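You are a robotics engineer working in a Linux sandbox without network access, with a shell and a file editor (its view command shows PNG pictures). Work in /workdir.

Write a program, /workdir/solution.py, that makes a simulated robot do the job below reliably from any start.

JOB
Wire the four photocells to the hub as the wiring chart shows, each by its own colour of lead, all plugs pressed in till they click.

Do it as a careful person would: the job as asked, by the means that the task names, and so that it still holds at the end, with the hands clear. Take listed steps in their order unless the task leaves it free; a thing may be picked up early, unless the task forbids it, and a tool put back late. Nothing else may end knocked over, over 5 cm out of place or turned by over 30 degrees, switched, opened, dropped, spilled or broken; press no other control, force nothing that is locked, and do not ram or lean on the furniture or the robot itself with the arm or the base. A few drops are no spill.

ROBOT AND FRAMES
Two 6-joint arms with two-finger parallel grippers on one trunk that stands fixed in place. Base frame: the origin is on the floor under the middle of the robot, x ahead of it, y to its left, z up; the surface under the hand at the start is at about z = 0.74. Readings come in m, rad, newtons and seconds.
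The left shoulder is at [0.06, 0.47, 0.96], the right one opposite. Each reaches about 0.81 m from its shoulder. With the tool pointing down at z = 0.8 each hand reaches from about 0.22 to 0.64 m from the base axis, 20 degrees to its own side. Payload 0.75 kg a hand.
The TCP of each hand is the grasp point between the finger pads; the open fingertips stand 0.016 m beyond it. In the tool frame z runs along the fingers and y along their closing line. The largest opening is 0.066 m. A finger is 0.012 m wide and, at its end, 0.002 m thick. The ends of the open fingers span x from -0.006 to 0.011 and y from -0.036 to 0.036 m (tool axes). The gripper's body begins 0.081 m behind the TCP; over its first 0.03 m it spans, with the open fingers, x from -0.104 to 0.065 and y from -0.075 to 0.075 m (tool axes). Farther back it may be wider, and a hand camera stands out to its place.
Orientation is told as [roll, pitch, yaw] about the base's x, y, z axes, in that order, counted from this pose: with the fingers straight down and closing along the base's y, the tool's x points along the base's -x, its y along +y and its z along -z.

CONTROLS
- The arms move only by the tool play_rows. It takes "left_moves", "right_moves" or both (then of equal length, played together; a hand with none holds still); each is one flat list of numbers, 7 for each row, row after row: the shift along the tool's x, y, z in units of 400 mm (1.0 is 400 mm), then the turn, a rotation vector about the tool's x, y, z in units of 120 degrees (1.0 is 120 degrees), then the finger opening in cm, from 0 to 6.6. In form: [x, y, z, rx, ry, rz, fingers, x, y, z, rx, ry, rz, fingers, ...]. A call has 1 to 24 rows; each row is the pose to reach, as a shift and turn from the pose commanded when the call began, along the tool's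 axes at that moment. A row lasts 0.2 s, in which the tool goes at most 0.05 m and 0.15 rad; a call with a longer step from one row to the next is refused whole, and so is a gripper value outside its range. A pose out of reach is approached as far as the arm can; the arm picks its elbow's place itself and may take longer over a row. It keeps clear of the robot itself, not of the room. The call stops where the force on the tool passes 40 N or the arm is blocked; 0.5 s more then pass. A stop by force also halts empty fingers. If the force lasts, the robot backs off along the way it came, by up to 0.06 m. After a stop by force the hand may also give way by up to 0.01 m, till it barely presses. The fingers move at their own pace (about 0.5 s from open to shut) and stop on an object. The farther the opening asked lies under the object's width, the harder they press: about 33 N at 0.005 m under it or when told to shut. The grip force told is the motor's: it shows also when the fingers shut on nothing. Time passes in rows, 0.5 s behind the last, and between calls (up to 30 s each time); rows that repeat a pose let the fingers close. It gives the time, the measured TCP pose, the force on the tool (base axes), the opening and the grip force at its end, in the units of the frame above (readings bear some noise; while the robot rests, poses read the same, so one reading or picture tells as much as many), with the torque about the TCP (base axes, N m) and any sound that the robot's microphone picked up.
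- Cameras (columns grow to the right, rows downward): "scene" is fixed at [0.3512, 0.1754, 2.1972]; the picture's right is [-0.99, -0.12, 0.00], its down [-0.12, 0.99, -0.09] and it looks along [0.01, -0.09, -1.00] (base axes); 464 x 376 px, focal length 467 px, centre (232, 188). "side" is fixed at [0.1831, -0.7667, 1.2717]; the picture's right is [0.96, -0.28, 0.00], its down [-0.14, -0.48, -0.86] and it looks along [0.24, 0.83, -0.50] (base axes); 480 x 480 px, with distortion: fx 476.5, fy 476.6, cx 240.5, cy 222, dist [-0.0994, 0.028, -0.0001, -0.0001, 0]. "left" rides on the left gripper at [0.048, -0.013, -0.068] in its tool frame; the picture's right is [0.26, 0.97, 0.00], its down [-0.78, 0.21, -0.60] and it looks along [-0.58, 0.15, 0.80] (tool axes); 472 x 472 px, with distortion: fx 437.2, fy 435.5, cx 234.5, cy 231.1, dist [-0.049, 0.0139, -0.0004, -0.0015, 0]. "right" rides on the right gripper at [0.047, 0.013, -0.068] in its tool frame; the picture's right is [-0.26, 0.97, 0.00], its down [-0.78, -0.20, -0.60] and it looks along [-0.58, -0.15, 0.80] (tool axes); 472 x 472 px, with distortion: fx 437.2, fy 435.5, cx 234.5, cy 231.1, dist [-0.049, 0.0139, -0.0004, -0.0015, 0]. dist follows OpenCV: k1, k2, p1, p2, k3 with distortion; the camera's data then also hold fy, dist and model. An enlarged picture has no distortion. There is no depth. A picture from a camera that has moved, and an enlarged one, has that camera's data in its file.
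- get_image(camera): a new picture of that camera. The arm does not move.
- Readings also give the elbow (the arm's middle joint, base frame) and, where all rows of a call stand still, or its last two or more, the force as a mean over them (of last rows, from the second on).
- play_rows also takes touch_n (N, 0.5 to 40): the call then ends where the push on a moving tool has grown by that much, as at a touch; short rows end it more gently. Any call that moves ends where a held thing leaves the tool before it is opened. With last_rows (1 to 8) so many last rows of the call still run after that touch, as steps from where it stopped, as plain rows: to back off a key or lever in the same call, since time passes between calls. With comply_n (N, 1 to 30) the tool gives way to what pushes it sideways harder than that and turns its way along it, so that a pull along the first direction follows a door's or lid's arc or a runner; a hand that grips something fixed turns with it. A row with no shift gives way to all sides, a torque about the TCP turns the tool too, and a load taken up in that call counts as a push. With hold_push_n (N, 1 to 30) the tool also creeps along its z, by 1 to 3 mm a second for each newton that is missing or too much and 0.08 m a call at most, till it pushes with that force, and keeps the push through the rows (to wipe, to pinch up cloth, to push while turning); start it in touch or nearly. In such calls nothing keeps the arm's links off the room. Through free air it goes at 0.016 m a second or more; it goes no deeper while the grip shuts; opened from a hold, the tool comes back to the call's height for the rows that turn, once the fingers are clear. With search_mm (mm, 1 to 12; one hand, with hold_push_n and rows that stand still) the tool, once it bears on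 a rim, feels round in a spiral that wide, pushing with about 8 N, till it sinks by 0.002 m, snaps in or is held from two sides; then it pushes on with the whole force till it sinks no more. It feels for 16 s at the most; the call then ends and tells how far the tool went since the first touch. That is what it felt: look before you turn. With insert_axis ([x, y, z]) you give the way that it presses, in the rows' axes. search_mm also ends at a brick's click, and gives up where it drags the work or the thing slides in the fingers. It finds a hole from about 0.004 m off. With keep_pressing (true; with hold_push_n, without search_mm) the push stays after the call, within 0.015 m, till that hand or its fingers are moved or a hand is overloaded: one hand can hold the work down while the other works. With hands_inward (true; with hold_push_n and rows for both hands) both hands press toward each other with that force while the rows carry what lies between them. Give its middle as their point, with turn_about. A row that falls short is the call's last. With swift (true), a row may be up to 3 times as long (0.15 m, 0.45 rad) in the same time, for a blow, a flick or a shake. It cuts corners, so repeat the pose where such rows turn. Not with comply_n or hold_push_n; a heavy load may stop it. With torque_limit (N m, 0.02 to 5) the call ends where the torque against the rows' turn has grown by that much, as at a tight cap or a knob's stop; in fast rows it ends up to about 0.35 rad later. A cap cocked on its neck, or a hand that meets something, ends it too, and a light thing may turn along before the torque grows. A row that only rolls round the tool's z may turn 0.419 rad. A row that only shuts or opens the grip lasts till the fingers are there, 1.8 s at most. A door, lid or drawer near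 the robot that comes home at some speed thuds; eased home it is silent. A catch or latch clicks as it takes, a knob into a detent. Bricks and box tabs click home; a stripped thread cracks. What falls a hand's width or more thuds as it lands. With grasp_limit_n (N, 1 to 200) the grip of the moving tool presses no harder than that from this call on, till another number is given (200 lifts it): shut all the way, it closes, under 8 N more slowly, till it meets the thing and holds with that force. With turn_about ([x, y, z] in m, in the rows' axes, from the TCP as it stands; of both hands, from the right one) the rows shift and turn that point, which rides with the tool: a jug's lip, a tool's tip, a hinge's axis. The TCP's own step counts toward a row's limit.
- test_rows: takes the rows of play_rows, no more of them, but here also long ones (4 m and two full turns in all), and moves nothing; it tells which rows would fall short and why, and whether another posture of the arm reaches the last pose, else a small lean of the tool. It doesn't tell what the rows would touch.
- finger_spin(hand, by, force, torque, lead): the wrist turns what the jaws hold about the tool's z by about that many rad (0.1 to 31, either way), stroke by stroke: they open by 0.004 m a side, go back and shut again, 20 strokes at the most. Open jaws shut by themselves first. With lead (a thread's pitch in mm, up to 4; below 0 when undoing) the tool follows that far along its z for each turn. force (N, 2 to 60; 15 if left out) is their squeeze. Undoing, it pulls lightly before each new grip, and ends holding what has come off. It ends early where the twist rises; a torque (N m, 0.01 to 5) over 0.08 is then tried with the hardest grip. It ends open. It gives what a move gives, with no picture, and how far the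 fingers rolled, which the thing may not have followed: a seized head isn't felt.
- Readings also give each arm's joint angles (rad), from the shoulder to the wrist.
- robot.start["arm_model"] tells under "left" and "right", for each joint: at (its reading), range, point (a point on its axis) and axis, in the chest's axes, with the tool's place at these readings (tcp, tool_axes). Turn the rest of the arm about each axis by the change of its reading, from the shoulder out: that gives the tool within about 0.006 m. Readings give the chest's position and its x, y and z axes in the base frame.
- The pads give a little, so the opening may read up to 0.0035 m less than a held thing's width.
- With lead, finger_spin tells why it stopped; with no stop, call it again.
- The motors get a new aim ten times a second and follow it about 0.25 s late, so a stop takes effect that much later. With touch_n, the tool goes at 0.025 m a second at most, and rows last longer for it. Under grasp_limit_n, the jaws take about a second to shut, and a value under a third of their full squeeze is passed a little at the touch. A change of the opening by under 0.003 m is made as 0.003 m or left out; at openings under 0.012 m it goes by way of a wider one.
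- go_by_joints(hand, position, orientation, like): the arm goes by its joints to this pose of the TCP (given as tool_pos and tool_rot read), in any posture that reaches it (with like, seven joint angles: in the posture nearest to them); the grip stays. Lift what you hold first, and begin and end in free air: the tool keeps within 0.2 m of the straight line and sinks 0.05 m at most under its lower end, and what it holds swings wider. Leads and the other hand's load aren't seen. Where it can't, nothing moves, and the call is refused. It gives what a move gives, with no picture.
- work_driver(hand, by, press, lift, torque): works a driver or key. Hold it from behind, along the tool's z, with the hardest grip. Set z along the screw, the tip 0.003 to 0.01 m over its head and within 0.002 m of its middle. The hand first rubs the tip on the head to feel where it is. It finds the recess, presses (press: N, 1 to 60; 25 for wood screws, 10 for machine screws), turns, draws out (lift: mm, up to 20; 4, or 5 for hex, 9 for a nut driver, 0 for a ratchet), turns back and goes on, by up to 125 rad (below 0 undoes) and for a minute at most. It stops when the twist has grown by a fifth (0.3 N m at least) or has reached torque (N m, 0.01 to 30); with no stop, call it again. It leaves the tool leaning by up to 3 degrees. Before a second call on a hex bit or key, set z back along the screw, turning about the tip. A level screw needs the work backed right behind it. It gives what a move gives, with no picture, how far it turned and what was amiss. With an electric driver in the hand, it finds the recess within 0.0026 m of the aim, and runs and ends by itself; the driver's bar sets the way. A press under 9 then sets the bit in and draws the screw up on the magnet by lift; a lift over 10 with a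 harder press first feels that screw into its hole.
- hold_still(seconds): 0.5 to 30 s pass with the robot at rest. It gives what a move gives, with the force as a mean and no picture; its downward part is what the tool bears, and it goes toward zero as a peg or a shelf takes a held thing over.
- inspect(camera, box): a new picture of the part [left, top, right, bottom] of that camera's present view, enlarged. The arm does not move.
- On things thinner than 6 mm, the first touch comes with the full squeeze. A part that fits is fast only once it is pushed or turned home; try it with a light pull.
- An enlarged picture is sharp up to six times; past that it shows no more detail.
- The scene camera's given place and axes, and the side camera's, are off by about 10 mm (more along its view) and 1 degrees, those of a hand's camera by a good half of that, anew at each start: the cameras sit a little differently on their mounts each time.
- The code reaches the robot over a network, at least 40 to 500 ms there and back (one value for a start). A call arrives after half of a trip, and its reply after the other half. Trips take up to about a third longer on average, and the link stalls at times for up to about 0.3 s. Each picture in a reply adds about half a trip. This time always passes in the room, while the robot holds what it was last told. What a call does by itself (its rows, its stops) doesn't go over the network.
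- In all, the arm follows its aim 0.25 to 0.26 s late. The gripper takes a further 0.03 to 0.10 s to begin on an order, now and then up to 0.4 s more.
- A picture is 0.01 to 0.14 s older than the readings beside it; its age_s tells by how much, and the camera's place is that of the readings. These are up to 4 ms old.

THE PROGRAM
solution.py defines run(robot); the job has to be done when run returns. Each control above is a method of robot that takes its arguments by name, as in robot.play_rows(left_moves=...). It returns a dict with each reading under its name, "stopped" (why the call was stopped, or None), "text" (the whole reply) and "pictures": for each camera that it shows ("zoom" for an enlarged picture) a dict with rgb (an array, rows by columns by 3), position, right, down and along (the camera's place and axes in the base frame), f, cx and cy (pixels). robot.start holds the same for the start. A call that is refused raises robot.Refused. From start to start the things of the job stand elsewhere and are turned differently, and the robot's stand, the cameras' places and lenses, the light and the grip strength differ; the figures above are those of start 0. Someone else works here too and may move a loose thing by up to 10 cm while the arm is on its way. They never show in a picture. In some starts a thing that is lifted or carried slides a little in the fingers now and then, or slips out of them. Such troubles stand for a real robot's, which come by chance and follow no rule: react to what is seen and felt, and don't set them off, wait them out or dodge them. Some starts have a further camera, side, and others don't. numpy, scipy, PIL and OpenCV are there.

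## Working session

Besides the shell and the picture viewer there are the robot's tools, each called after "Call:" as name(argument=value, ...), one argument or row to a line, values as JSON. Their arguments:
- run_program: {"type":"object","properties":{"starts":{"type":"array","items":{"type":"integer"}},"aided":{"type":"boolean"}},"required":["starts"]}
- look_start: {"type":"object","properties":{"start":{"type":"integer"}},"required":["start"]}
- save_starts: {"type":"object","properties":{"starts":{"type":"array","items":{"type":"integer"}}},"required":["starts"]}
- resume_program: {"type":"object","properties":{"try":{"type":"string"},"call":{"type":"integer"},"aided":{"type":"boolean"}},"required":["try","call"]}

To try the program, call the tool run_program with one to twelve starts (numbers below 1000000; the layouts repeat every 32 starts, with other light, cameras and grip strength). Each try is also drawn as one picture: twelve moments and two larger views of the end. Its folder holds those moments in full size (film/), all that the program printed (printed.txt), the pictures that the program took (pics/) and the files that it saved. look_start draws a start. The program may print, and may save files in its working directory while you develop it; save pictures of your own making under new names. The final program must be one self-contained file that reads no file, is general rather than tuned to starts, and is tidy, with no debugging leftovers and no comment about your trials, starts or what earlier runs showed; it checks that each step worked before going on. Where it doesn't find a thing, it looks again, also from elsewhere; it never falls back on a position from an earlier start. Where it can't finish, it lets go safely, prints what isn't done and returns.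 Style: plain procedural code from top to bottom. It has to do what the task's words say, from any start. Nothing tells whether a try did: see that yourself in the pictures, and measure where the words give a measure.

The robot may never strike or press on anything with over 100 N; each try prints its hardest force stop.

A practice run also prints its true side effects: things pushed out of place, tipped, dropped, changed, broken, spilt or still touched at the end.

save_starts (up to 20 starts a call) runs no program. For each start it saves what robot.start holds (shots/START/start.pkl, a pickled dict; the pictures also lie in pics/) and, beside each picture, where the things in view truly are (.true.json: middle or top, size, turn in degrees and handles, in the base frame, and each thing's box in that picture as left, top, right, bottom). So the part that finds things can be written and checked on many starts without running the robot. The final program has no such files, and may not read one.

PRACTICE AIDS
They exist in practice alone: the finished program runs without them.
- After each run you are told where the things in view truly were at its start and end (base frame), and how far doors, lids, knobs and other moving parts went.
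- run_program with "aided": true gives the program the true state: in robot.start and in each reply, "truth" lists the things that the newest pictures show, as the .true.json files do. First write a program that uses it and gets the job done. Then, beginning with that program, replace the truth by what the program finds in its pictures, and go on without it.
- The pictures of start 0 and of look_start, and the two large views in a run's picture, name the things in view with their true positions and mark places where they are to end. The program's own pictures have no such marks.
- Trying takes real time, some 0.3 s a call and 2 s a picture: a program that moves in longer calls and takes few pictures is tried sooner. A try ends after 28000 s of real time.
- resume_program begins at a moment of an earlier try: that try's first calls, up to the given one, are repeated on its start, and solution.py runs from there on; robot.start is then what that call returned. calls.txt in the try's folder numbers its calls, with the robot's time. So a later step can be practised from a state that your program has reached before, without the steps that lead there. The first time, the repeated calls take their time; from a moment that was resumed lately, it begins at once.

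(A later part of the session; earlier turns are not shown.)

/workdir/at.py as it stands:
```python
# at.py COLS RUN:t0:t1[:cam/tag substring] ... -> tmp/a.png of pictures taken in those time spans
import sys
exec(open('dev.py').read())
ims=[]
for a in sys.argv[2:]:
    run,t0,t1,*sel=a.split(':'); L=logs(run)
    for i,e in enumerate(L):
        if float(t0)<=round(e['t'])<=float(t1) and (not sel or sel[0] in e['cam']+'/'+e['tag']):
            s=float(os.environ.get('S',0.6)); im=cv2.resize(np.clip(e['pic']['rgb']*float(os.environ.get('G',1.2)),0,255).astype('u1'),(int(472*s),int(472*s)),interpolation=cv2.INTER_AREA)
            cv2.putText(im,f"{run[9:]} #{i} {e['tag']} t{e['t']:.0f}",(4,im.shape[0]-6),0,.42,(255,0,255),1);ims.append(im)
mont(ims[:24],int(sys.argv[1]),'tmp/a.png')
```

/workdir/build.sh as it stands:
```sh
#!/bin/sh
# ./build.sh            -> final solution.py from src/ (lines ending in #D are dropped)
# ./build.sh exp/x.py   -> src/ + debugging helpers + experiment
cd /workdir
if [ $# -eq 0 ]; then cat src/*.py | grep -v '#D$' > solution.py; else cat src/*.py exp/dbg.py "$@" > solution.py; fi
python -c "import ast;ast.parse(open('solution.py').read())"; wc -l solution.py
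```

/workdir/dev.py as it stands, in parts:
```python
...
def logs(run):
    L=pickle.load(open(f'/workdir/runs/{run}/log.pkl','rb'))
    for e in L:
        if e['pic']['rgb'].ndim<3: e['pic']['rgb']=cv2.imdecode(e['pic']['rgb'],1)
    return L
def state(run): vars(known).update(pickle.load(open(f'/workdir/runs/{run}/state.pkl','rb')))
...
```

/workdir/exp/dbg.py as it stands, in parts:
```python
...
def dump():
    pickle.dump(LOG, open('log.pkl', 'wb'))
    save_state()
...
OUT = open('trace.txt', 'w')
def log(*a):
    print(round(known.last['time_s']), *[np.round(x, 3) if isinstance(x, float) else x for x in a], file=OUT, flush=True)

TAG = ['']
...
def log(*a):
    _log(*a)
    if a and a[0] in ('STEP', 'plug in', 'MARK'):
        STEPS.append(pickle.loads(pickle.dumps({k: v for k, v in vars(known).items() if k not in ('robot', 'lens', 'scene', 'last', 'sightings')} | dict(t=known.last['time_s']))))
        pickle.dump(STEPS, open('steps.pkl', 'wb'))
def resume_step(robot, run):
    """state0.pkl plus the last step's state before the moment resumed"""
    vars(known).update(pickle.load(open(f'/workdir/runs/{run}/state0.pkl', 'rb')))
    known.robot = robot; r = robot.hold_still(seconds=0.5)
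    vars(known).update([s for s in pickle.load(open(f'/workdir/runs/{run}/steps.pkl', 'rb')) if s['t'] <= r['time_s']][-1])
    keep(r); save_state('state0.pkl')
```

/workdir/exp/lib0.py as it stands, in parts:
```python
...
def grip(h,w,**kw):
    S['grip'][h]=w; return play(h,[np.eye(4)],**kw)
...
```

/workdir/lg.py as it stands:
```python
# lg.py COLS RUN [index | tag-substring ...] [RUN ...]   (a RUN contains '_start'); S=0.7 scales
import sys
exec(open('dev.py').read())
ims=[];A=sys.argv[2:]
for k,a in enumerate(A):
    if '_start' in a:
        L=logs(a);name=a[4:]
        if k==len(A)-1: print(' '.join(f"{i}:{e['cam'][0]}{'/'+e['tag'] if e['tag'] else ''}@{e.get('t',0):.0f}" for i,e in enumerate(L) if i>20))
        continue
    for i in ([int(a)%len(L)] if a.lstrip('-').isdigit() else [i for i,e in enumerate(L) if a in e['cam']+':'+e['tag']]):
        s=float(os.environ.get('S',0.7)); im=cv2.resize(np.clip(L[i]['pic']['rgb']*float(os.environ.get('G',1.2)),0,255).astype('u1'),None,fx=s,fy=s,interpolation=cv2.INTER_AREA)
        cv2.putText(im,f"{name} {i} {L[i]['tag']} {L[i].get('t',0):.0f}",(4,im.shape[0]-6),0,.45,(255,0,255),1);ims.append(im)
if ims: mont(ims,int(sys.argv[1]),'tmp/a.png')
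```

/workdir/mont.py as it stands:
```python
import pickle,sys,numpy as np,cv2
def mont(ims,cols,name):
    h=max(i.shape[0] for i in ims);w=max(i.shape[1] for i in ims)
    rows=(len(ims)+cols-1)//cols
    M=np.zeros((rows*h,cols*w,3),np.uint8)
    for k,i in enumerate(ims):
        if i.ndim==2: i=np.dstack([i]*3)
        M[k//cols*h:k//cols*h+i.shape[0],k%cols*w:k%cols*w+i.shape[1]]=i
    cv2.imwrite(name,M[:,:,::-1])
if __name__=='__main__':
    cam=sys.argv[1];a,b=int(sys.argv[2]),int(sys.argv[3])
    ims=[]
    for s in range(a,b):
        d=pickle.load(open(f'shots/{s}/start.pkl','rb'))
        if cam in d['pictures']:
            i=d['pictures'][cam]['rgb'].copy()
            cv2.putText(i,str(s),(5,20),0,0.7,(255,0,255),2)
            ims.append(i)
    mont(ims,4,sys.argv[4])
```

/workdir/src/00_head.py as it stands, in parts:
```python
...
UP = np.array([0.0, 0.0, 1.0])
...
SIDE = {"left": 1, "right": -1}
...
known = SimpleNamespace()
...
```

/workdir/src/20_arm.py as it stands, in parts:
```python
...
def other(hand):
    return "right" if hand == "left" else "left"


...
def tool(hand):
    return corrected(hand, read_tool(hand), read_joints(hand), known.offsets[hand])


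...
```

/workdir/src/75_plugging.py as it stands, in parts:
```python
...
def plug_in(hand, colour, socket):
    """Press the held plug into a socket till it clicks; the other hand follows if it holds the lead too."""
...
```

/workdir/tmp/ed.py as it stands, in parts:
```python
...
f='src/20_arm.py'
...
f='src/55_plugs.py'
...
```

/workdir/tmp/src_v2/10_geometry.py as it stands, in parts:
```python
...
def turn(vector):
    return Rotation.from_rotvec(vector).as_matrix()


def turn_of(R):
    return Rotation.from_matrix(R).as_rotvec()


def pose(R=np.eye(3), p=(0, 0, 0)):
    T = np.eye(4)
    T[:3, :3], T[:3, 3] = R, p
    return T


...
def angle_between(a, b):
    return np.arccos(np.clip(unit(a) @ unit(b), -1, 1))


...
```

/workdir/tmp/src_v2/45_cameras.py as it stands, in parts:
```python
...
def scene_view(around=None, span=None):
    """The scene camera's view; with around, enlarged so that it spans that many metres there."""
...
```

View /workdir/tmp/a.png

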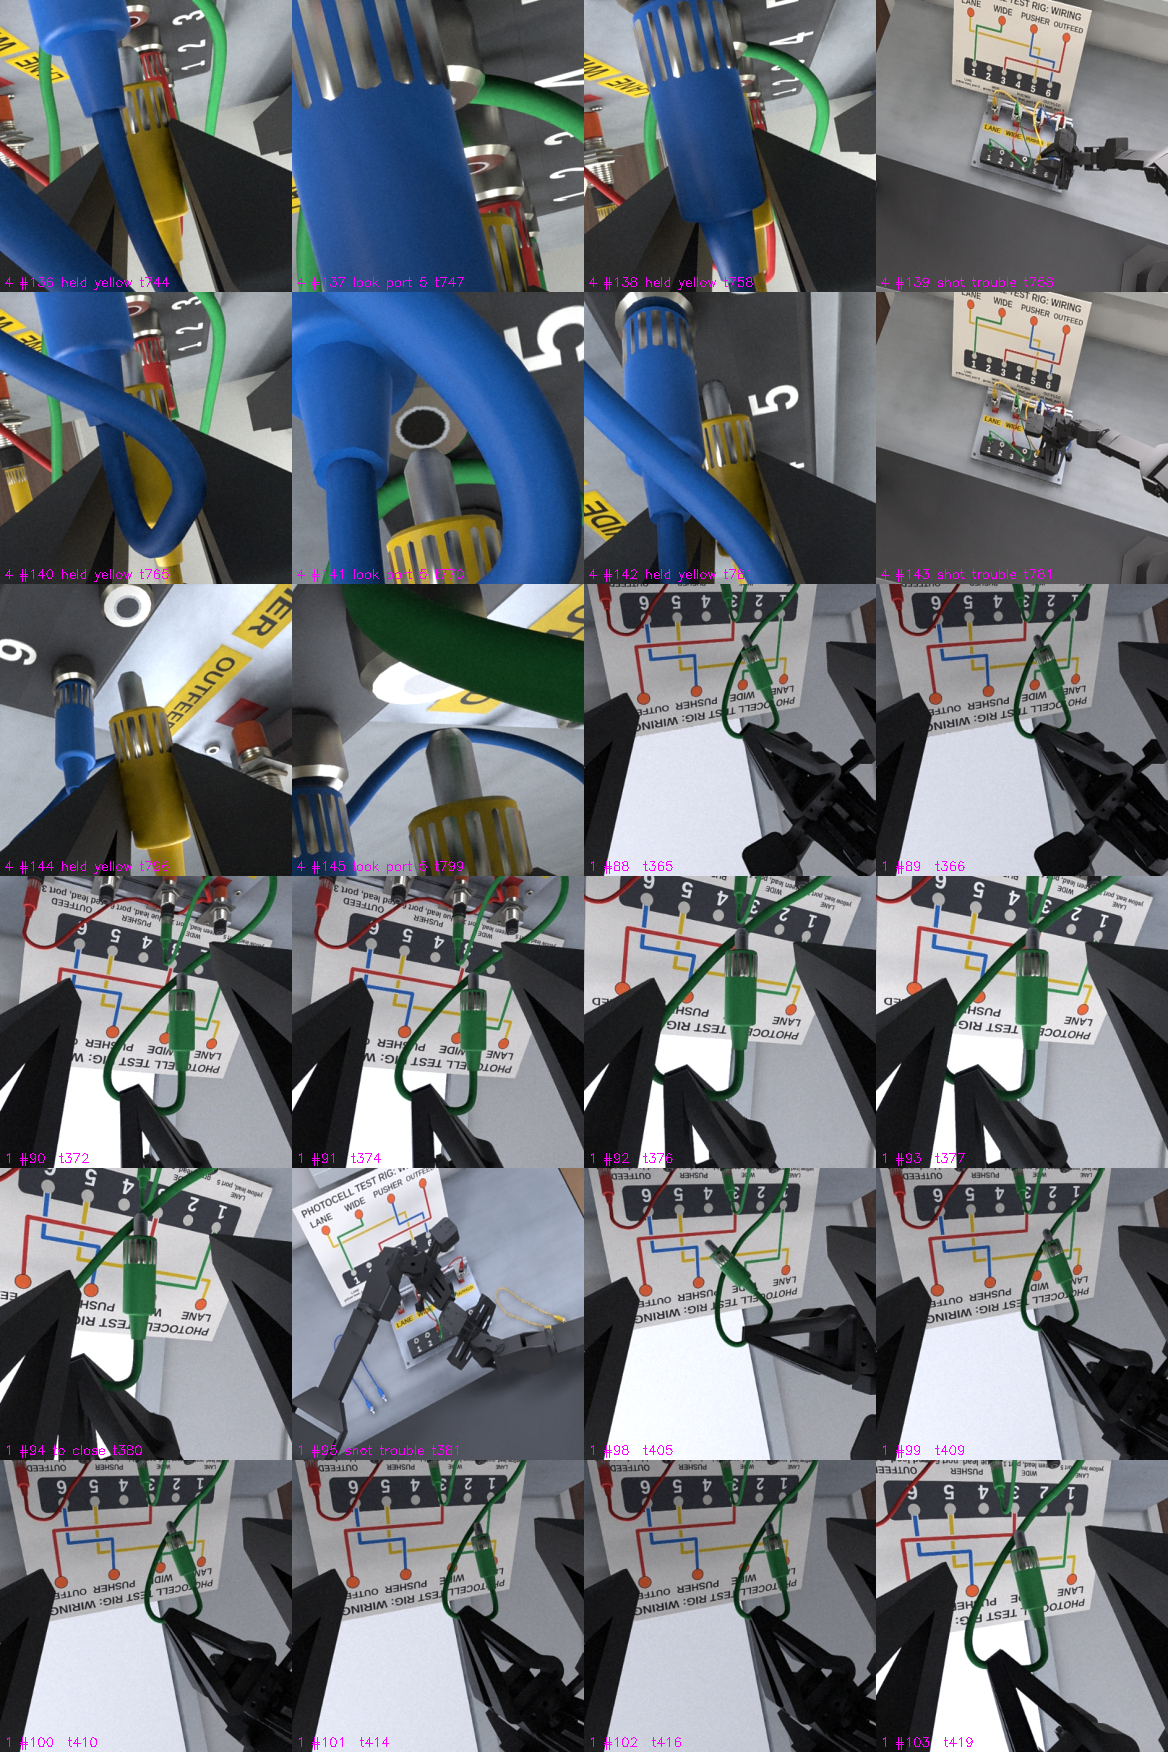

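```bash
cd /workdir && cat dev.py; awk '$1>=350 && $1<=478' runs/025_start1/trace.txt | grep "hanging" | cut -c1-100; cat > tmp/q.py <<'E'
exec(open('dev.py').read())
L=logs('025_start1')
for i in (92,93,94)+tuple(range(104,108))+tuple(range(118,124)):
    e=L[i]; print(i,e['tag'],round(e['t']),*[(e['tool'][h][:3,3].round(4),e['tool'][h][:3,2].round(2)) for h in ('left','right')],e['width'])
E
python tmp/q.py; S=0.8 python lg.py 4 025_start1 93 94 106 107
```

```text
import glob,pickle,json,time
for f in sorted(glob.glob('/workdir/src/*.py')): exec(compile(open(f).read(),f,'exec'))
from mont import mont
np.set_printoptions(precision=4,suppress=True,linewidth=220)
def rtool(h,r): return pose(Rotation.from_euler('xyz',r[h+'_tool_rot']).as_matrix()@FINGERS_DOWN,r[h+'_tool_pos'])
def draw(view,T,outline,im=None,k=1,col=(255,0,255)):
    if im is None: im=cv2.resize(np.clip(view['rgb'],0,255).astype('u1'),None,fx=k,fy=k,interpolation=cv2.INTER_CUBIC)
    px,n=edge_pixels(view,T,outline[0],outline[1])
    for p,d in zip((px+.5)*k-.5,n):
        if np.abs(p).max()<5000:
            cv2.line(im,tuple(np.round(p*16).astype(int)),tuple(np.round((p+3*d)*16).astype(int)),(0,255,255),1,cv2.LINE_AA,4)
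            cv2.circle(im,tuple(np.round(p*16).astype(int)),14,col,-1,cv2.LINE_AA,4)
    return im
def logs(run):
    L=pickle.load(open(f'/workdir/runs/{run}/log.pkl','rb'))
    for e in L:
        if e['pic']['rgb'].ndim<3: e['pic']['rgb']=cv2.imdecode(e['pic']['rgb'],1)
    return L
def state(run): vars(known).update(pickle.load(open(f'/workdir/runs/{run}/state.pkl','rb')))
def log(*a): print(*a)
TAG=['']
import os
if os.path.exists('/workdir/tmp/a.png'): os.remove('/workdir/tmp/a.png')
350 hanging [ 0.3274 -0.0163  0.9752] [ 0.0882 -0.5574 -0.8256] 0.76076084 0.984
352 hanging [ 0.336  -0.0111  0.9747] [ 0.65   -0.1544 -0.744 ] 0.7704795 0.741
353 hanging [ 0.326  -0.0164  0.9744] [ 0.0662 -0.5586 -0.8268] 0.7843123 0.977
355 hanging [ 0.3258 -0.0165  0.9741] [ 0.075  -0.5624 -0.8234] 0.7567352 0.977
359 hanging [0.3353 0.0193 0.9727] [ 0.3147  0.0578 -0.9474] 0.81719935 0.594
361 hanging [0.3345 0.0179 0.9736] [ 0.4236  0.0961 -0.9007] 0.794842 0.721
365 hanging [0.3158 0.0052 0.9769] [-0.0573 -0.2514 -0.9662] 0.80383956 0.977
366 hanging [0.3152 0.0045 0.977 ] [-0.0948 -0.2695 -0.9583] 0.8115308 0.932
372 hanging [0.3146 0.0159 0.9787] [-0.0587 -0.0761 -0.9954] 0.9263584 0.932
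374 hanging [0.3144 0.0157 0.9788] [-0.0581 -0.0764 -0.9954] 0.9083337 0.932
376 hanging [0.3156 0.0162 0.9783] [-0.0728 -0.0912 -0.9932] 0.89987344 0.994
377 hanging [0.3156 0.0158 0.9784] [-0.0754 -0.0924 -0.9929] 0.89201444 1.0
402 hanging [ 0.3375 -0.0076  0.976 ] [ 0.68   -0.1693 -0.7134] 0.7738467 0.65
403 hanging [ 0.3247 -0.0143  0.9754] [ 0.0909 -0.5579 -0.8249] 0.73302376 0.953
405 hanging [ 0.3245 -0.0143  0.9752] [ 0.1005 -0.5521 -0.8277] 0.8007176 0.954
409 hanging [0.3186 0.0109 0.976 ] [-0.0498 -0.2316 -0.9715] 0.82555556 0.864
410 hanging [0.3184 0.0106 0.9764] [-0.035  -0.22   -0.9749] 0.8126719 0.932
414 hanging [0.3152 0.0177 0.9796] [-0.0689 -0.0863 -0.9939] 0.7996764 0.955
416 hanging [0.3158 0.0175 0.98  ] [-0.0248 -0.0591 -0.9979] 0.79379565 0.977
419 hanging [0.3159 0.0178 0.9799] [-0.0351 -0.0769 -0.9964] 0.8560637 1.0
421 hanging [0.316  0.0177 0.98  ] [-0.051  -0.083  -0.9952] 0.87494844 1.0
424 hanging [0.3164 0.0181 0.9802] [-0.0494 -0.0821 -0.9954] 0.88190347 0.977
425 hanging [0.3165 0.0181 0.9801] [-0.0607 -0.0887 -0.9942] 0.8740505 0.95
449 hanging [ 0.3328 -0.0093  0.9793] [ 0.7517 -0.0859 -0.6538] 0.76292676 0.789
451 hanging [ 0.3249 -0.0143  0.9775] [ 0.1004 -0.5537 -0.8266] 0.77567416 1.0
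452 hanging [ 0.3366 -0.0084  0.9777] [ 0.7    -0.181  -0.6908] 0.79091185 0.742
454 hanging [ 0.3398 -0.0068  0.9768] [ 0.6701 -0.2104 -0.7118] 0.7580977 0.673
458 hanging [ 0.3136 -0.0003  0.9776] [ 0.0583 -0.351  -0.9345] 0.8518593 0.953
459 hanging [ 0.3141 -0.0003  0.9779] [ 0.1026 -0.3358 -0.9363] 0.8576196 0.944
464 hanging [0.309  0.0121 0.9806] [-0.0005 -0.1316 -0.9913] 0.8371624 0.977
465 hanging [0.3086 0.0118 0.9807] [-0.01   -0.1341 -0.9909] 0.8561021 1.0
468 hanging [0.309  0.012  0.9813] [-0.0058 -0.1386 -0.9903] 0.8740213 0.992
470 hanging [0.309  0.0119 0.9814] [ 0.008  -0.1348 -0.9908] 0.87855846 0.982
472 hanging [0.3096 0.0119 0.9812] [ 0.0141 -0.129  -0.9915] 0.8584399 0.977
474 hanging [0.3095 0.0118 0.9814] [ 0.0121 -0.1293 -0.9915] 0.8521962 0.977
92  376 (array([ 0.3239, -0.0016,  1.0284]), array([-0.19, -0.52, -0.83])) (array([0.2877, 0.0017, 0.9903]), array([ 0.73,  0.22, -0.64])) {'left': 0.0027, 'right': 0.046}
93  377 (array([ 0.3239, -0.0017,  1.0284]), array([-0.19, -0.52, -0.83])) (array([0.2877, 0.0017, 0.9904]), array([ 0.73,  0.22, -0.64])) {'left': 0.0027, 'right': 0.046}
94 to close 380 (array([0.3419, 0.0084, 1.0274]), array([-0.17, -0.52, -0.84])) (array([0.3044, 0.0184, 0.9909]), array([ 0.72,  0.22, -0.66])) {'left': 0.0027, 'right': 0.046}
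104  421 (array([ 0.322 , -0.0002,  1.0301]), array([ 0.07, -0.47, -0.88])) (array([ 0.2661, -0.0069,  0.9917]), array([ 0.69,  0.37, -0.63])) {'left': 0.0027, 'right': 0.046}
105  424 (array([0.3224, 0.0003, 1.0297]), array([ 0.07, -0.47, -0.88])) (array([0.2913, 0.0024, 0.9942]), array([ 0.67,  0.35, -0.65])) {'left': 0.0027, 'right': 0.046}
106  425 (array([0.3224, 0.0003, 1.0298]), array([ 0.07, -0.47, -0.88])) (array([0.2913, 0.0027, 0.9942]), array([ 0.67,  0.35, -0.65])) {'left': 0.0027, 'right': 0.046}
107 to close 429 (array([0.336 , 0.0078, 1.0203]), array([ 0.08, -0.44, -0.89])) (array([0.3066, 0.0214, 0.9955]), array([ 0.73,  0.24, -0.64])) {'left': 0.0027, 'right': 0.046}
118  470 (array([ 0.3216, -0.0001,  1.0307]), array([-0.25, -0.68, -0.69])) (array([ 0.2593, -0.0128,  0.9944]), array([ 0.7 ,  0.32, -0.64])) {'left': 0.0027, 'right': 0.046}
119  472 (array([ 0.3216, -0.0003,  1.0308]), array([-0.25, -0.68, -0.69])) (array([ 0.2827, -0.0038,  0.9928]), array([ 0.7 ,  0.32, -0.64])) {'left': 0.0027, 'right': 0.046}
120  474 (array([ 0.3216, -0.0004,  1.0309]), array([-0.25, -0.68, -0.69])) (array([ 0.2828, -0.0036,  0.993 ]), array([ 0.7 ,  0.32, -0.64])) {'left': 0.0027, 'right': 0.046}
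121 to close 476 (array([ 0.3216, -0.0006,  1.0308]), array([-0.25, -0.68, -0.69])) (array([0.3048, 0.0101, 0.9934]), array([ 0.71,  0.32, -0.63])) {'left': 0.0027, 'right': 0.046}
122 held green 477 (array([ 0.3216, -0.0006,  1.0308]), array([-0.25, -0.68, -0.69])) (array([0.304 , 0.0108, 0.993 ]), array([ 0.71,  0.33, -0.63])) {'left': 0.0027, 'right': 0.0114}
123 held green 487 (array([0.2688, 0.5651, 0.9935]), array([-0.  , -0.05, -1.  ])) (array([0.3471, 0.1195, 0.8455]), array([ 0.65,  0.46, -0.6 ])) {'left': 0.0657, 'right': 0.0114}
```

View /workdir/tmp/a.png

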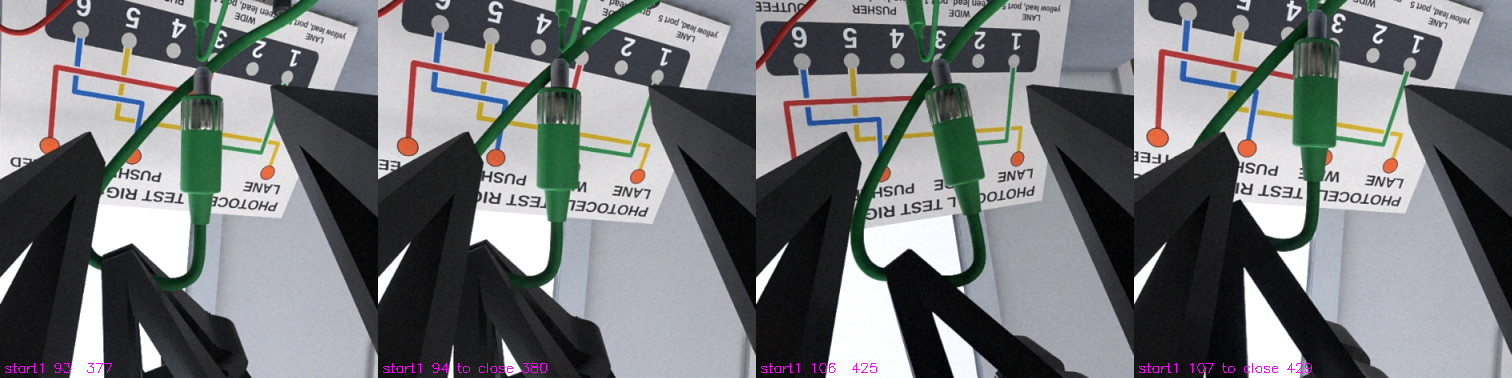

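```bash
cd /workdir
awk '$1>=855 && $1<=985' runs/025_start10/trace.txt | grep -v "grip \|tip error\|press" | cut -c1-150; echo; awk '$1>=500 && $1<=590' runs/025_start8/trace.txt | grep -v "grip \|tip error\|press" | cut -c1-150;  S=0.8 python at.py 4 025_start10:862:873 025_start10:915:945 025_start8:538:546
```

```text
865 STEP yellow ['left'] {'left': None, 'right': None} ['LANE', 'port 5']
865 pick right neck [ 0.4228 -0.3258  0.7425] [-0.1472 -0.9891 -0.    ] 2.0
873 TROUBLE the yellow lead is no longer where it was
884 STEP yellow ['left'] {'left': None, 'right': None} ['LANE', 'port 5']
884 pick right neck [ 0.4228 -0.3258  0.7425] [-0.1549 -0.9879 -0.    ] 2.0
893 TROUBLE the yellow lead is no longer where it was
904 STEP yellow ['left'] {'left': None, 'right': None} ['LANE', 'port 5']
904 pick right neck [ 0.4228 -0.3258  0.7425] [-0.1547 -0.988  -0.    ] 2.0
912 TROUBLE the yellow lead is no longer where it was
923 STEP yellow ['left'] {'left': None, 'right': None} ['LANE', 'port 5']
923 pick right neck [ 0.4228 -0.3258  0.7425] [-0.15   -0.9887 -0.    ] 2.0
931 pick right neck [ 0.4233 -0.3257  0.7425] [-0.2104 -0.9776 -0.    ] 1.6
937 pick error [-0.0009 -0.0003  0.0009] [1.0, 0.4, 3.1]
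938 pick error [ 0.0014  0.0013 -0.0016] [-4.9, -3.0, 3.0]
942 STEP yellow ['left'] {'left': None, 'right': 'neck'} ['LANE', 'port 5']
959 hanging [ 0.3336 -0.0385  0.992 ] [-0.0266 -0.0207 -0.9994] 0.9521464 0.992
961 hanging [ 0.3304 -0.0162  0.9916] [ 0.0187  0.0315 -0.9993] 0.9786793 0.953
963 hanging [ 0.3293 -0.0107  0.9911] [-0.098   0.098  -0.9903] 0.98458767 0.929
968 hanging [ 0.3223 -0.0029  0.9905] [ 0.0089  0.0243 -0.9997] 0.9816708 1.0
971 hanging [ 0.3219 -0.0026  0.9906] [ 0.0042  0.0269 -0.9996] 0.953792 0.951
974 hanging [ 0.3205 -0.0018  0.9917] [ 0.0307  0.0016 -0.9995] 0.99077564 0.906
977 hanging [ 0.321  -0.0018  0.9917] [ 0.0091  0.0175 -0.9998] 0.9923524 0.898
977 drop neck [-0.0229 -0.0241  0.353 ]
982 STEP yellow ['left'] {'left': 'plug', 'right': 'neck'} ['LANE', 'port 5']
982 held [ 6.3841 -0.6829 11.6437] [0.8145 0.0271 0.5795] tip moved [ 0.3058 -0.0042  0.0235] 0.808
982 hold 0.008 0.737
982 plug in left LANE -70.0 0.737

501 pick right neck [ 0.274  -0.356   0.7425] [-0.9851  0.172  -0.    ] 1.6
506 pick error [-0.0025 -0.0005  0.0003] [-2.2, -1.2, 6.8]
507 pick error [-0.0023 -0.0002  0.0002] [-10.7, -3.7, 15.6]
510 STEP yellow ['left', 'right'] {'left': None, 'right': 'neck'} ['LANE', 'port 5']
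527 hanging [ 0.2945 -0.0358  0.9703] [-0.0533 -0.1731 -0.9835] 0.88877225 0.998
528 hanging [ 0.3028 -0.0069  0.9682] [-0.0516 -0.0755 -0.9958] 0.929069 0.965
530 hanging [ 0.322  -0.0051  0.9645] [-0.2585  0.0951 -0.9613] 0.8965054 0.864
531 hanging [0.3123 0.0052 0.9666] [-0.2545  0.0906 -0.9628] 0.9201268 0.864
533 hanging [0.3193 0.0037 0.9681] [ 0.1513 -0.1101 -0.9823] 0.9372493 0.864
534 hanging [0.3216 0.0035 0.9687] [ 0.339  -0.2218 -0.9143] 0.91262156 0.847
538 hanging [0.3268 0.0015 0.977 ] [ 0.722  -0.4164 -0.5526] 0.87345755 0.776
539 hanging [0.327  0.0014 0.9771] [ 0.7063 -0.4111 -0.5763] 0.87926674 0.765
543 hanging [0.3348 0.0006 0.9991] [ 0.3838 -0.1155 -0.9162] 0.5122378 0.422
544 hanging [0.3141 0.0085 0.9854] [-0.2231  0.0757 -0.9718] 0.5104449 0.496
546 hanging [0.3152 0.0082 0.9826] [-0.1571  0.0599 -0.9858] 0.505101 0.469
546 TROUBLE the hanging yellow plug is out of sight
558 STEP yellow ['left', 'right'] {'left': None, 'right': 'neck'} ['LANE', 'port 5']
570 hanging [0.3257 0.0045 0.9735] [-0.1586  0.0758 -0.9844] 0.8977625 0.934
572 hanging [ 0.3298 -0.0005  0.9725] [-0.0371 -0.0073 -0.9993] 0.90992844 0.93
573 hanging [ 0.328  -0.0003  0.9727] [ 0.1092 -0.077  -0.991 ] 0.91340744 0.864
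576 hanging [0.3236 0.0021 0.9724] [-0.145   0.0562 -0.9878] 0.8689511 0.85
577 hanging [0.3189 0.0045 0.9731] [-0.0688 -0.003  -0.9976] 0.87835085 0.845
579 hanging [0.3192 0.0042 0.9729] [-0.081   0.0087 -0.9967] 0.84354395 0.806
582 hanging [0.3151 0.0059 0.9737] [-0.0072 -0.0114 -0.9999] 0.90514517 0.925
583 hanging [0.3151 0.0057 0.9736] [-0.0012 -0.0253 -0.9997] 0.9235543 0.954
583 drop neck [-0.0149 -0.0364  0.3762]
586 STEP yellow ['left', 'right'] {'left': 'plug', 'right': 'neck'} ['LANE', 'port 5']
586 held [ 4.1685 -0.1743 12.6014] [ 0.8397 -0.0041  0.543 ] tip moved [-0.3557 -0.2777 -0.0058] 0.909
586 hold 0.006 0.657
586 plug in left LANE -15.0 0.657
```

View /workdir/tmp/a.png

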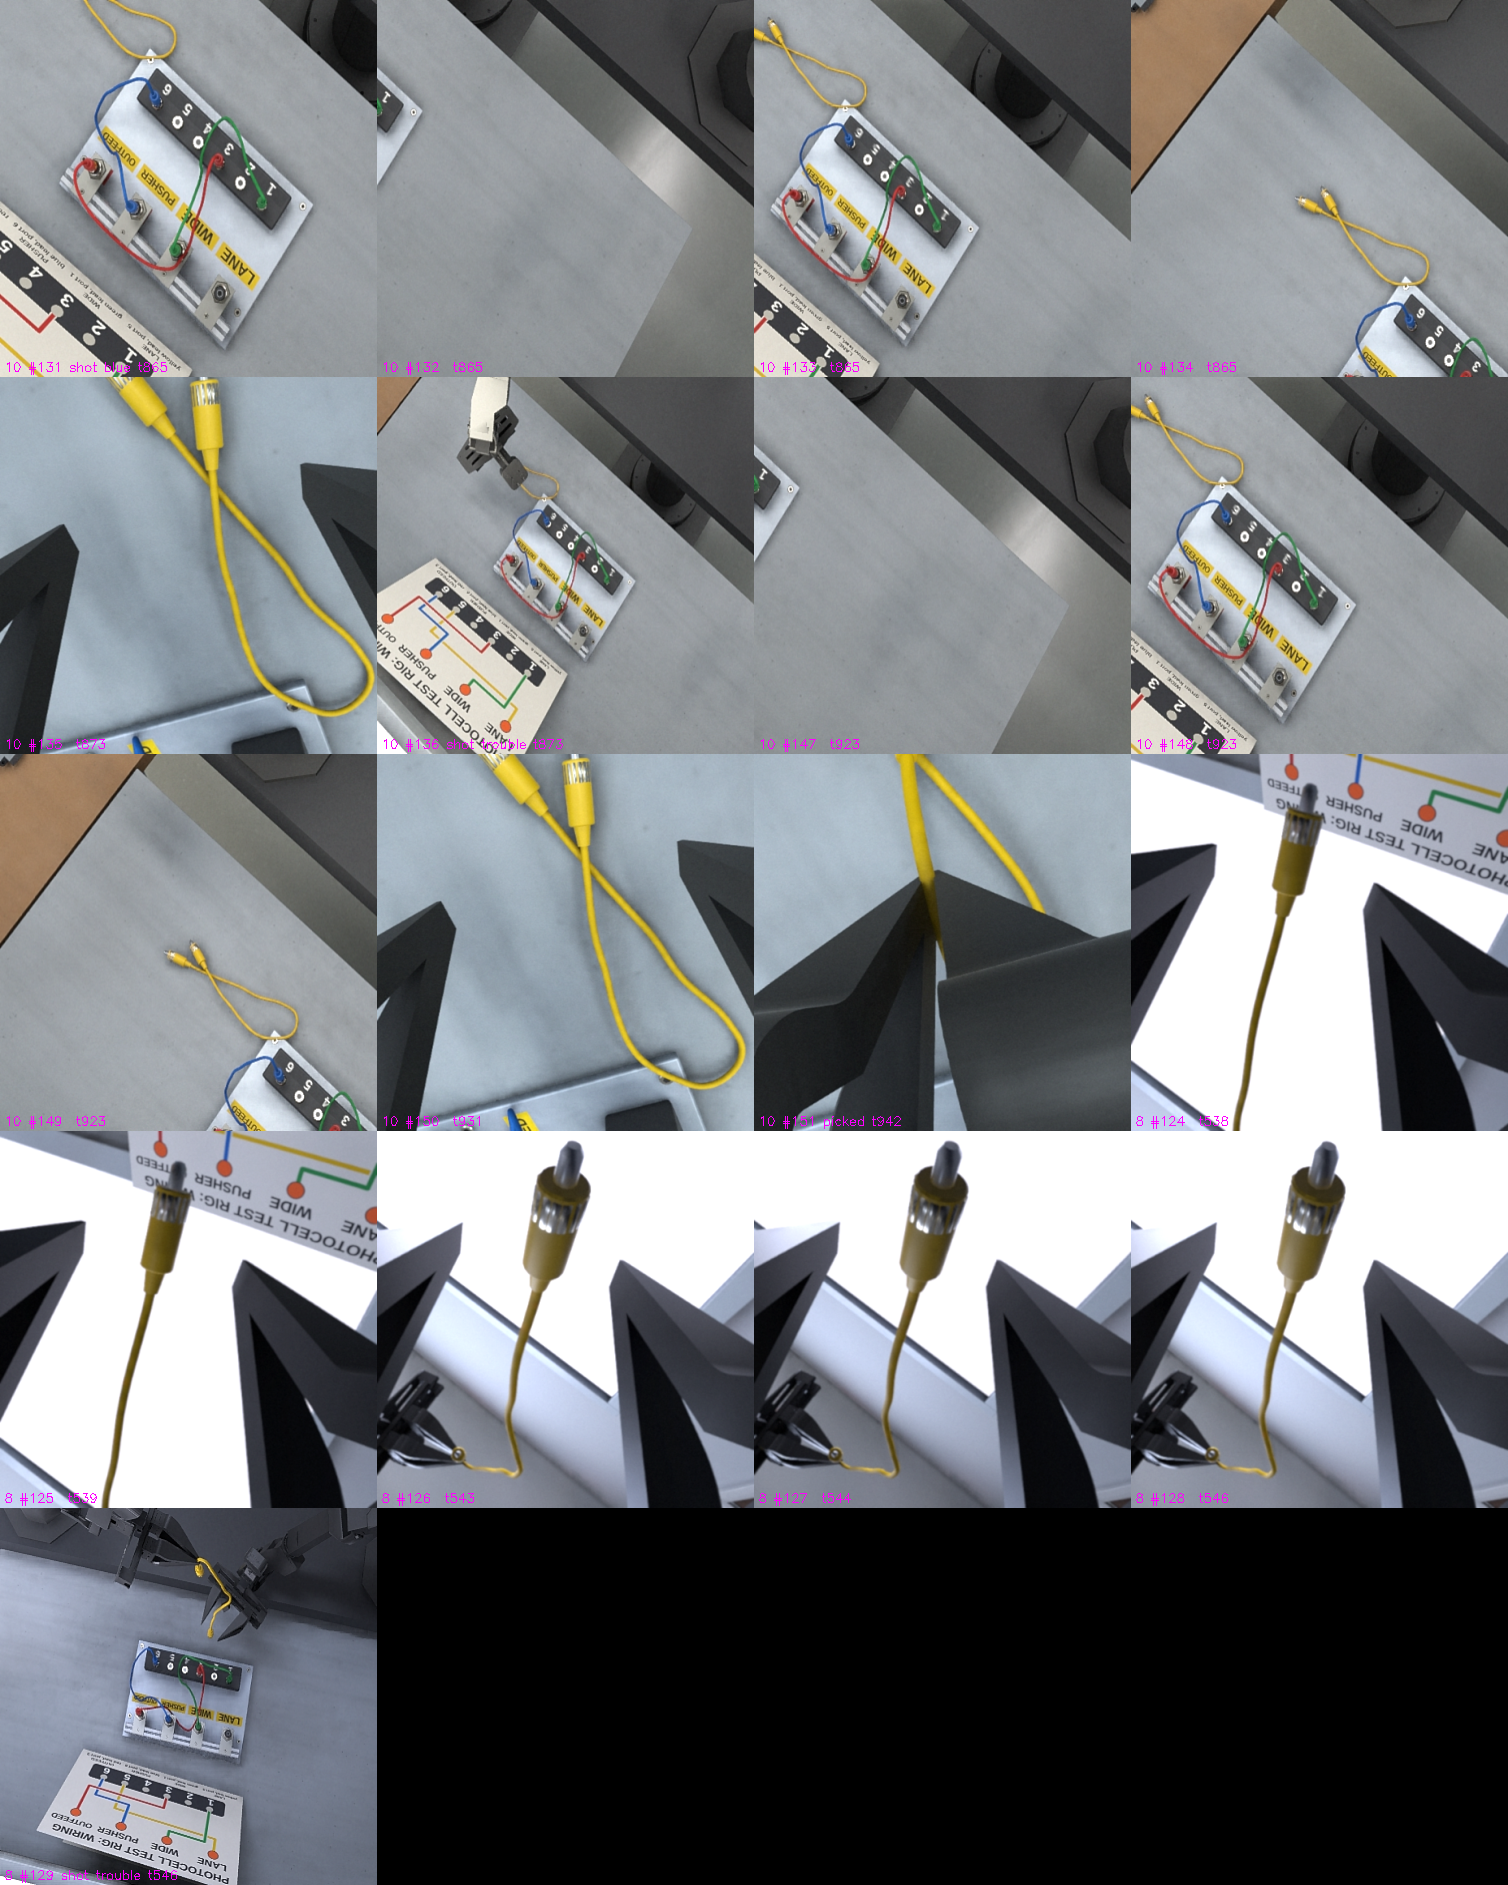

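```bash
cd /workdir
ls shots/6/pics; awk '$0 ~ / 49[0-9]\.| 48[89]\./' runs/025_start6/calls.txt | cut -c1-120 | head -20
cat > exp/e15.py <<'E'
_glide = glide
def glide(goals, step=0.036, ramp=1):
    if len(goals) < 2 or not any(known.grip.values()): return _glide(goals, step, ramp)
    first = {h: tool(h) for h in goals}
    for s in (0.25, 0.5, 0.75, 1):
        _glide({h: pose(first[h][:3,:3] @ turn(s*turn_of(first[h][:3,:3].T @ T[:3,:3])), first[h][:3,3]*(1-s)+T[:3,3]*s) for h, T in goals.items()}, step, ramp)
        log('at', *[(tool(h)[:3,3].round(3), tool(h)[:3,2].round(2)) for h in SIDE])
        TAG[0]='swap'; scene_view(0.5*(tool('left')+tool('right'))[:3,3], 0.5); TAG[0]=''
def run(robot):
    try:
        resume_step(robot, '025_start6'); TAG[0]='swap'; scene_view(0.5*(tool('left')+tool('right'))[:3,3], 0.5)
        plug_in('right', 'blue', 'PUSHER')
    except Exception as e:
        import traceback; traceback.print_exc(file=OUT); print('FAILED',repr(e))
    finally:
        dump()
E
./build.sh exp/e15.py
```

```text
000_left.json
000_left.png
000_left.true.json
000_right.json
000_right.png
000_right.true.json
000_scene.json
000_scene.png
000_scene.true.json
000_side.json
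000_side.png
000_side.true.json
350 488.7 s play_rows
351 489.8 s play_rows
352 490.7 s play_rows
353 490.9 s get_image
354 492.4 s play_rows
355 492.6 s inspect
356 498.5 s play_rows
357 499.8 s play_rows
1635 solution.py
```

```bash
cd /workdir && sed -i "s/TAG\[0\]='swap'; scene_view(0.5\*(tool('left')+tool('right'))\[:3,3\], 0.5); TAG\[0\]=''/TAG[0]='swap'; scene_view(0.5*(tool('left')+tool('right'))[:3,3], 0.5); take('side'); TAG[0]=''/" exp/e15.py && sed -i "s/^        plug_in('right', 'blue', 'PUSHER')/        take('side'); globals()['OFFSETS']=[]; plug_in('right', 'blue', 'PUSHER')/" exp/e15.py && ./build.sh exp/e15.py
```

```text
1635 solution.py
```

Call:
resume_program(
  try="025_start6",
  call=355,
)

```text
start 6: the program ran to its end; ended at 508 s after 14 calls; force stops 0; side effects: blue cell lead is still touched; picture: runs/026_start6/film.png
truly, at the start (base frame, m): yellow lead middle [0.372, -0.266, 0.743]; yellow plug middle [0.254, -0.317, 0.746], turned -56.0 degrees; yellow plug middle [0.281, -0.356, 0.746], turned -56.0 degrees; green lead middle [0.425, 0.288, 0.745]; green plug middle [0.294, 0.274, 0.746], turned -75.0 degrees; green plug middle [0.318, 0.224, 0.746], turned -75.0 degrees; blue lead middle [0.41, 0.321, 0.744]; blue plug middle [0.312, 0.406, 0.746], turned -121.0 degrees; blue plug middle [0.294, 0.366, 0.746], turned -123.0 degrees; red lead middle [0.396, -0.109, 0.761]; red plug middle [0.278, -0.14, 0.746], turned -67.0 degrees; red plug middle [0.297, -0.184, 0.746], turned -67.0 degrees
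truly, at the end (base frame, m): yellow lead middle [0.372, -0.266, 0.743]; yellow plug middle [0.254, -0.317, 0.746], turned -56.0 degrees; yellow plug middle [0.281, -0.356, 0.746], turned -56.0 degrees; green lead middle [0.427, 0.046, 0.833]; green plug middle [0.512, 0.067, 0.838], turned 60.0 degrees; green plug middle [0.401, 0.125, 0.802], turned -151.0 degrees; blue lead middle [0.435, 0.183, 0.969]; blue plug middle [0.442, 0.139, 0.767], turned 25.0 degrees; blue plug middle [0.489, 0.197, 1.017], turned -35.0 degrees; red lead middle [0.489, 0.018, 0.837]; red plug middle [0.512, -0.081, 0.837], turned -129.0 degrees; red plug middle [0.4, 0.048, 0.802], turned 159.0 degrees; wiring chart middle [0.679, -0.053, 0.873], turned -91.0 degrees
FAILED Trouble('stopped in row 3 (right hand): the held thing left the tool; the commanded pose is now the measured one')
```

```bash
cd /workdir && cut -c1-200 runs/026_start6/trace.txt | head -20; S=0.8 python at.py 4 026_start6:0:999
```

```text
494 plug in right PUSHER 15.0 0.74
496 at (array([0.332, 0.054, 1.053]), array([ 0.76, -0.62, -0.17])) (array([ 0.307, -0.03 ,  1.286]), array([ 0.4 ,  0.85, -0.34]))
504 at (array([0.384, 0.097, 1.063]), array([ 0.61, -0.76, -0.2 ])) (array([ 0.311, -0.026,  1.219]), array([ 0.58,  0.69, -0.44]))
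506 at (array([0.416, 0.125, 1.061]), array([ 0.42, -0.87, -0.26])) (array([ 0.312, -0.019,  1.166]), array([ 0.7 ,  0.51, -0.5 ]))
508 HEARD None STOP stopped in row 3 (right hand): the held thing left the tool; the commanded pose is now the measured one
Traceback (most recent call last):
  File "solution.py", line 1631, in run
    take('side'); globals()['OFFSETS']=[]; plug_in('right', 'blue', 'PUSHER')
                                           ~~~~~~~^^^^^^^^^^^^^^^^^^^^^^^^^^^
  File "solution.py", line 1430, in plug_in
    glide(goals, 0.025)
    ~~~~~^^^^^^^^^^^^^^
  File "solution.py", line 1625, in glide
    _glide({h: pose(first[h][:3,:3] @ turn(s*turn_of(first[h][:3,:3].T @ T[:3,:3])), first[h][:3,3]*(1-s)+T[:3,3]*s) for h, T in goals.items()}, step, ramp)
    ~~~~~~^^^^^^^^^^^^^^^^^^^^^^^^^^^^^^^^^^^^^^^^^^^^^^^^^^^^^^^^^^^^^^^^^^^^^^^^^^^^^^^^^^^^^^^^^^^^^^^^^^^^^^^^^^^^^^^^^^^^^^^^^^^^^^^^^^^^^^^^^^^^^^^^^^
  File "solution.py", line 232, in glide
    raise Trouble(stopped)
<run_path>.Trouble: stopped in row 3 (right hand): the held thing left the tool; the commanded pose is now the measured one
```

View /workdir/tmp/a.png

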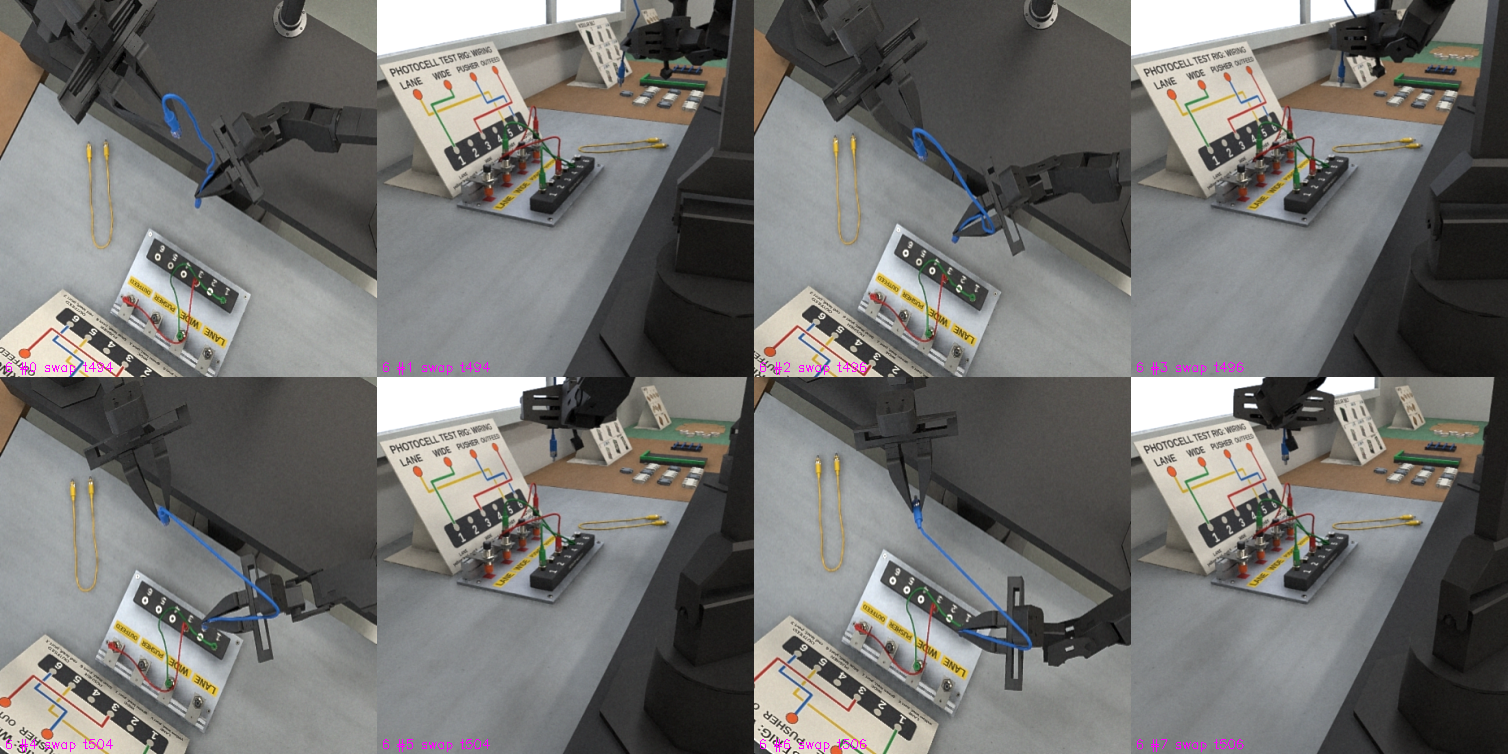

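```bash
cd /workdir
cat > tmp/hset.py <<'E'
exec(open('dev.py').read())
import re
data=[]
for d in sorted(glob.glob('runs/025_start*')):
    run=d[5:]; state(run); L=logs(run)
    lines=open(d+'/trace.txt').read().split('\n'); seq=[]; colour=None
    def flush(ok):
        if seq:
            ref=seq[-1]
            for t,p,a in seq:
                for e in L:
                    if e['cam'] in SIDE and e['pic'].get('dist') is not None and round(e['t'])==t and not e['tag']:
                        h=e['cam']; data.append(dict(run=run,t=t,colour=colour,pic=dict(e['pic'],rgb=cv2.imencode('.png',e['pic']['rgb'])[1]),bal=known.balance[h],pose=e['tool'][h]@known.mount[h],tool=e['tool'][h],width=e['width'][h],holder=e['tool'][other(h)],p=p,a=a,ref=ref,ok=ok,last=(t==ref[0])))
                        break
        seq.clear()
    for l in lines:
        w=l.split()
        if len(w)<2: continue
        if w[1]=='STEP': flush(False); colour=w[2]
        if w[1]=='hanging':
            v=[float(x) for x in re.findall(r'-?\d+\.\d*',l)]; seq.append((int(w[0]),np.array(v[:3]),np.array(v[3:6])))
        if w[1]=='drop': flush(True)
# keep only views in which the holder stood as in the last one
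out=[]
for e in data:
    last=[f for f in data if f['run']==e['run'] and f['t']==e['ref'][0]]
    if last and np.abs(last[0]['holder']-e['holder']).max()<0.004: out.append(e)
pickle.dump(out,open('tmp/hset.pkl','wb')); print(len(data),len(out))
ang=np.degrees([angle_between(e['a'],e['ref'][2]) for e in out if e['ok'] and not e['last']]); print(np.percentile(ang,[50,75,90,95,99,100]).round(1))
print(np.degrees([angle_between(e['a'],-UP) for e in out if e['ok'] and e['last']]).round(0))
E
python tmp/hset.py
```

```text
567 458
[ 1.6  4.1  8.7 12.2 24.4 52.6]
[48. 48. 11. 12. 10.  2.  1.  3.  6.  5.  3.  1. 37.  7.  6.  7.  2.  1.  3.  5.  4.  5.  3.  3.  1.  2.  2.  1. 13.  3. 11.  4. 34. 16.  0.  5.  7.  2.  7.  2.  8.  2.  5.  3.  4.  7.  3.  4.  2.  2.  9.  4.  7.  3.
  7.  2.  0.  1.  3.  7.  1.  9.  3.  8. 27.  7.  1.  2.]
```

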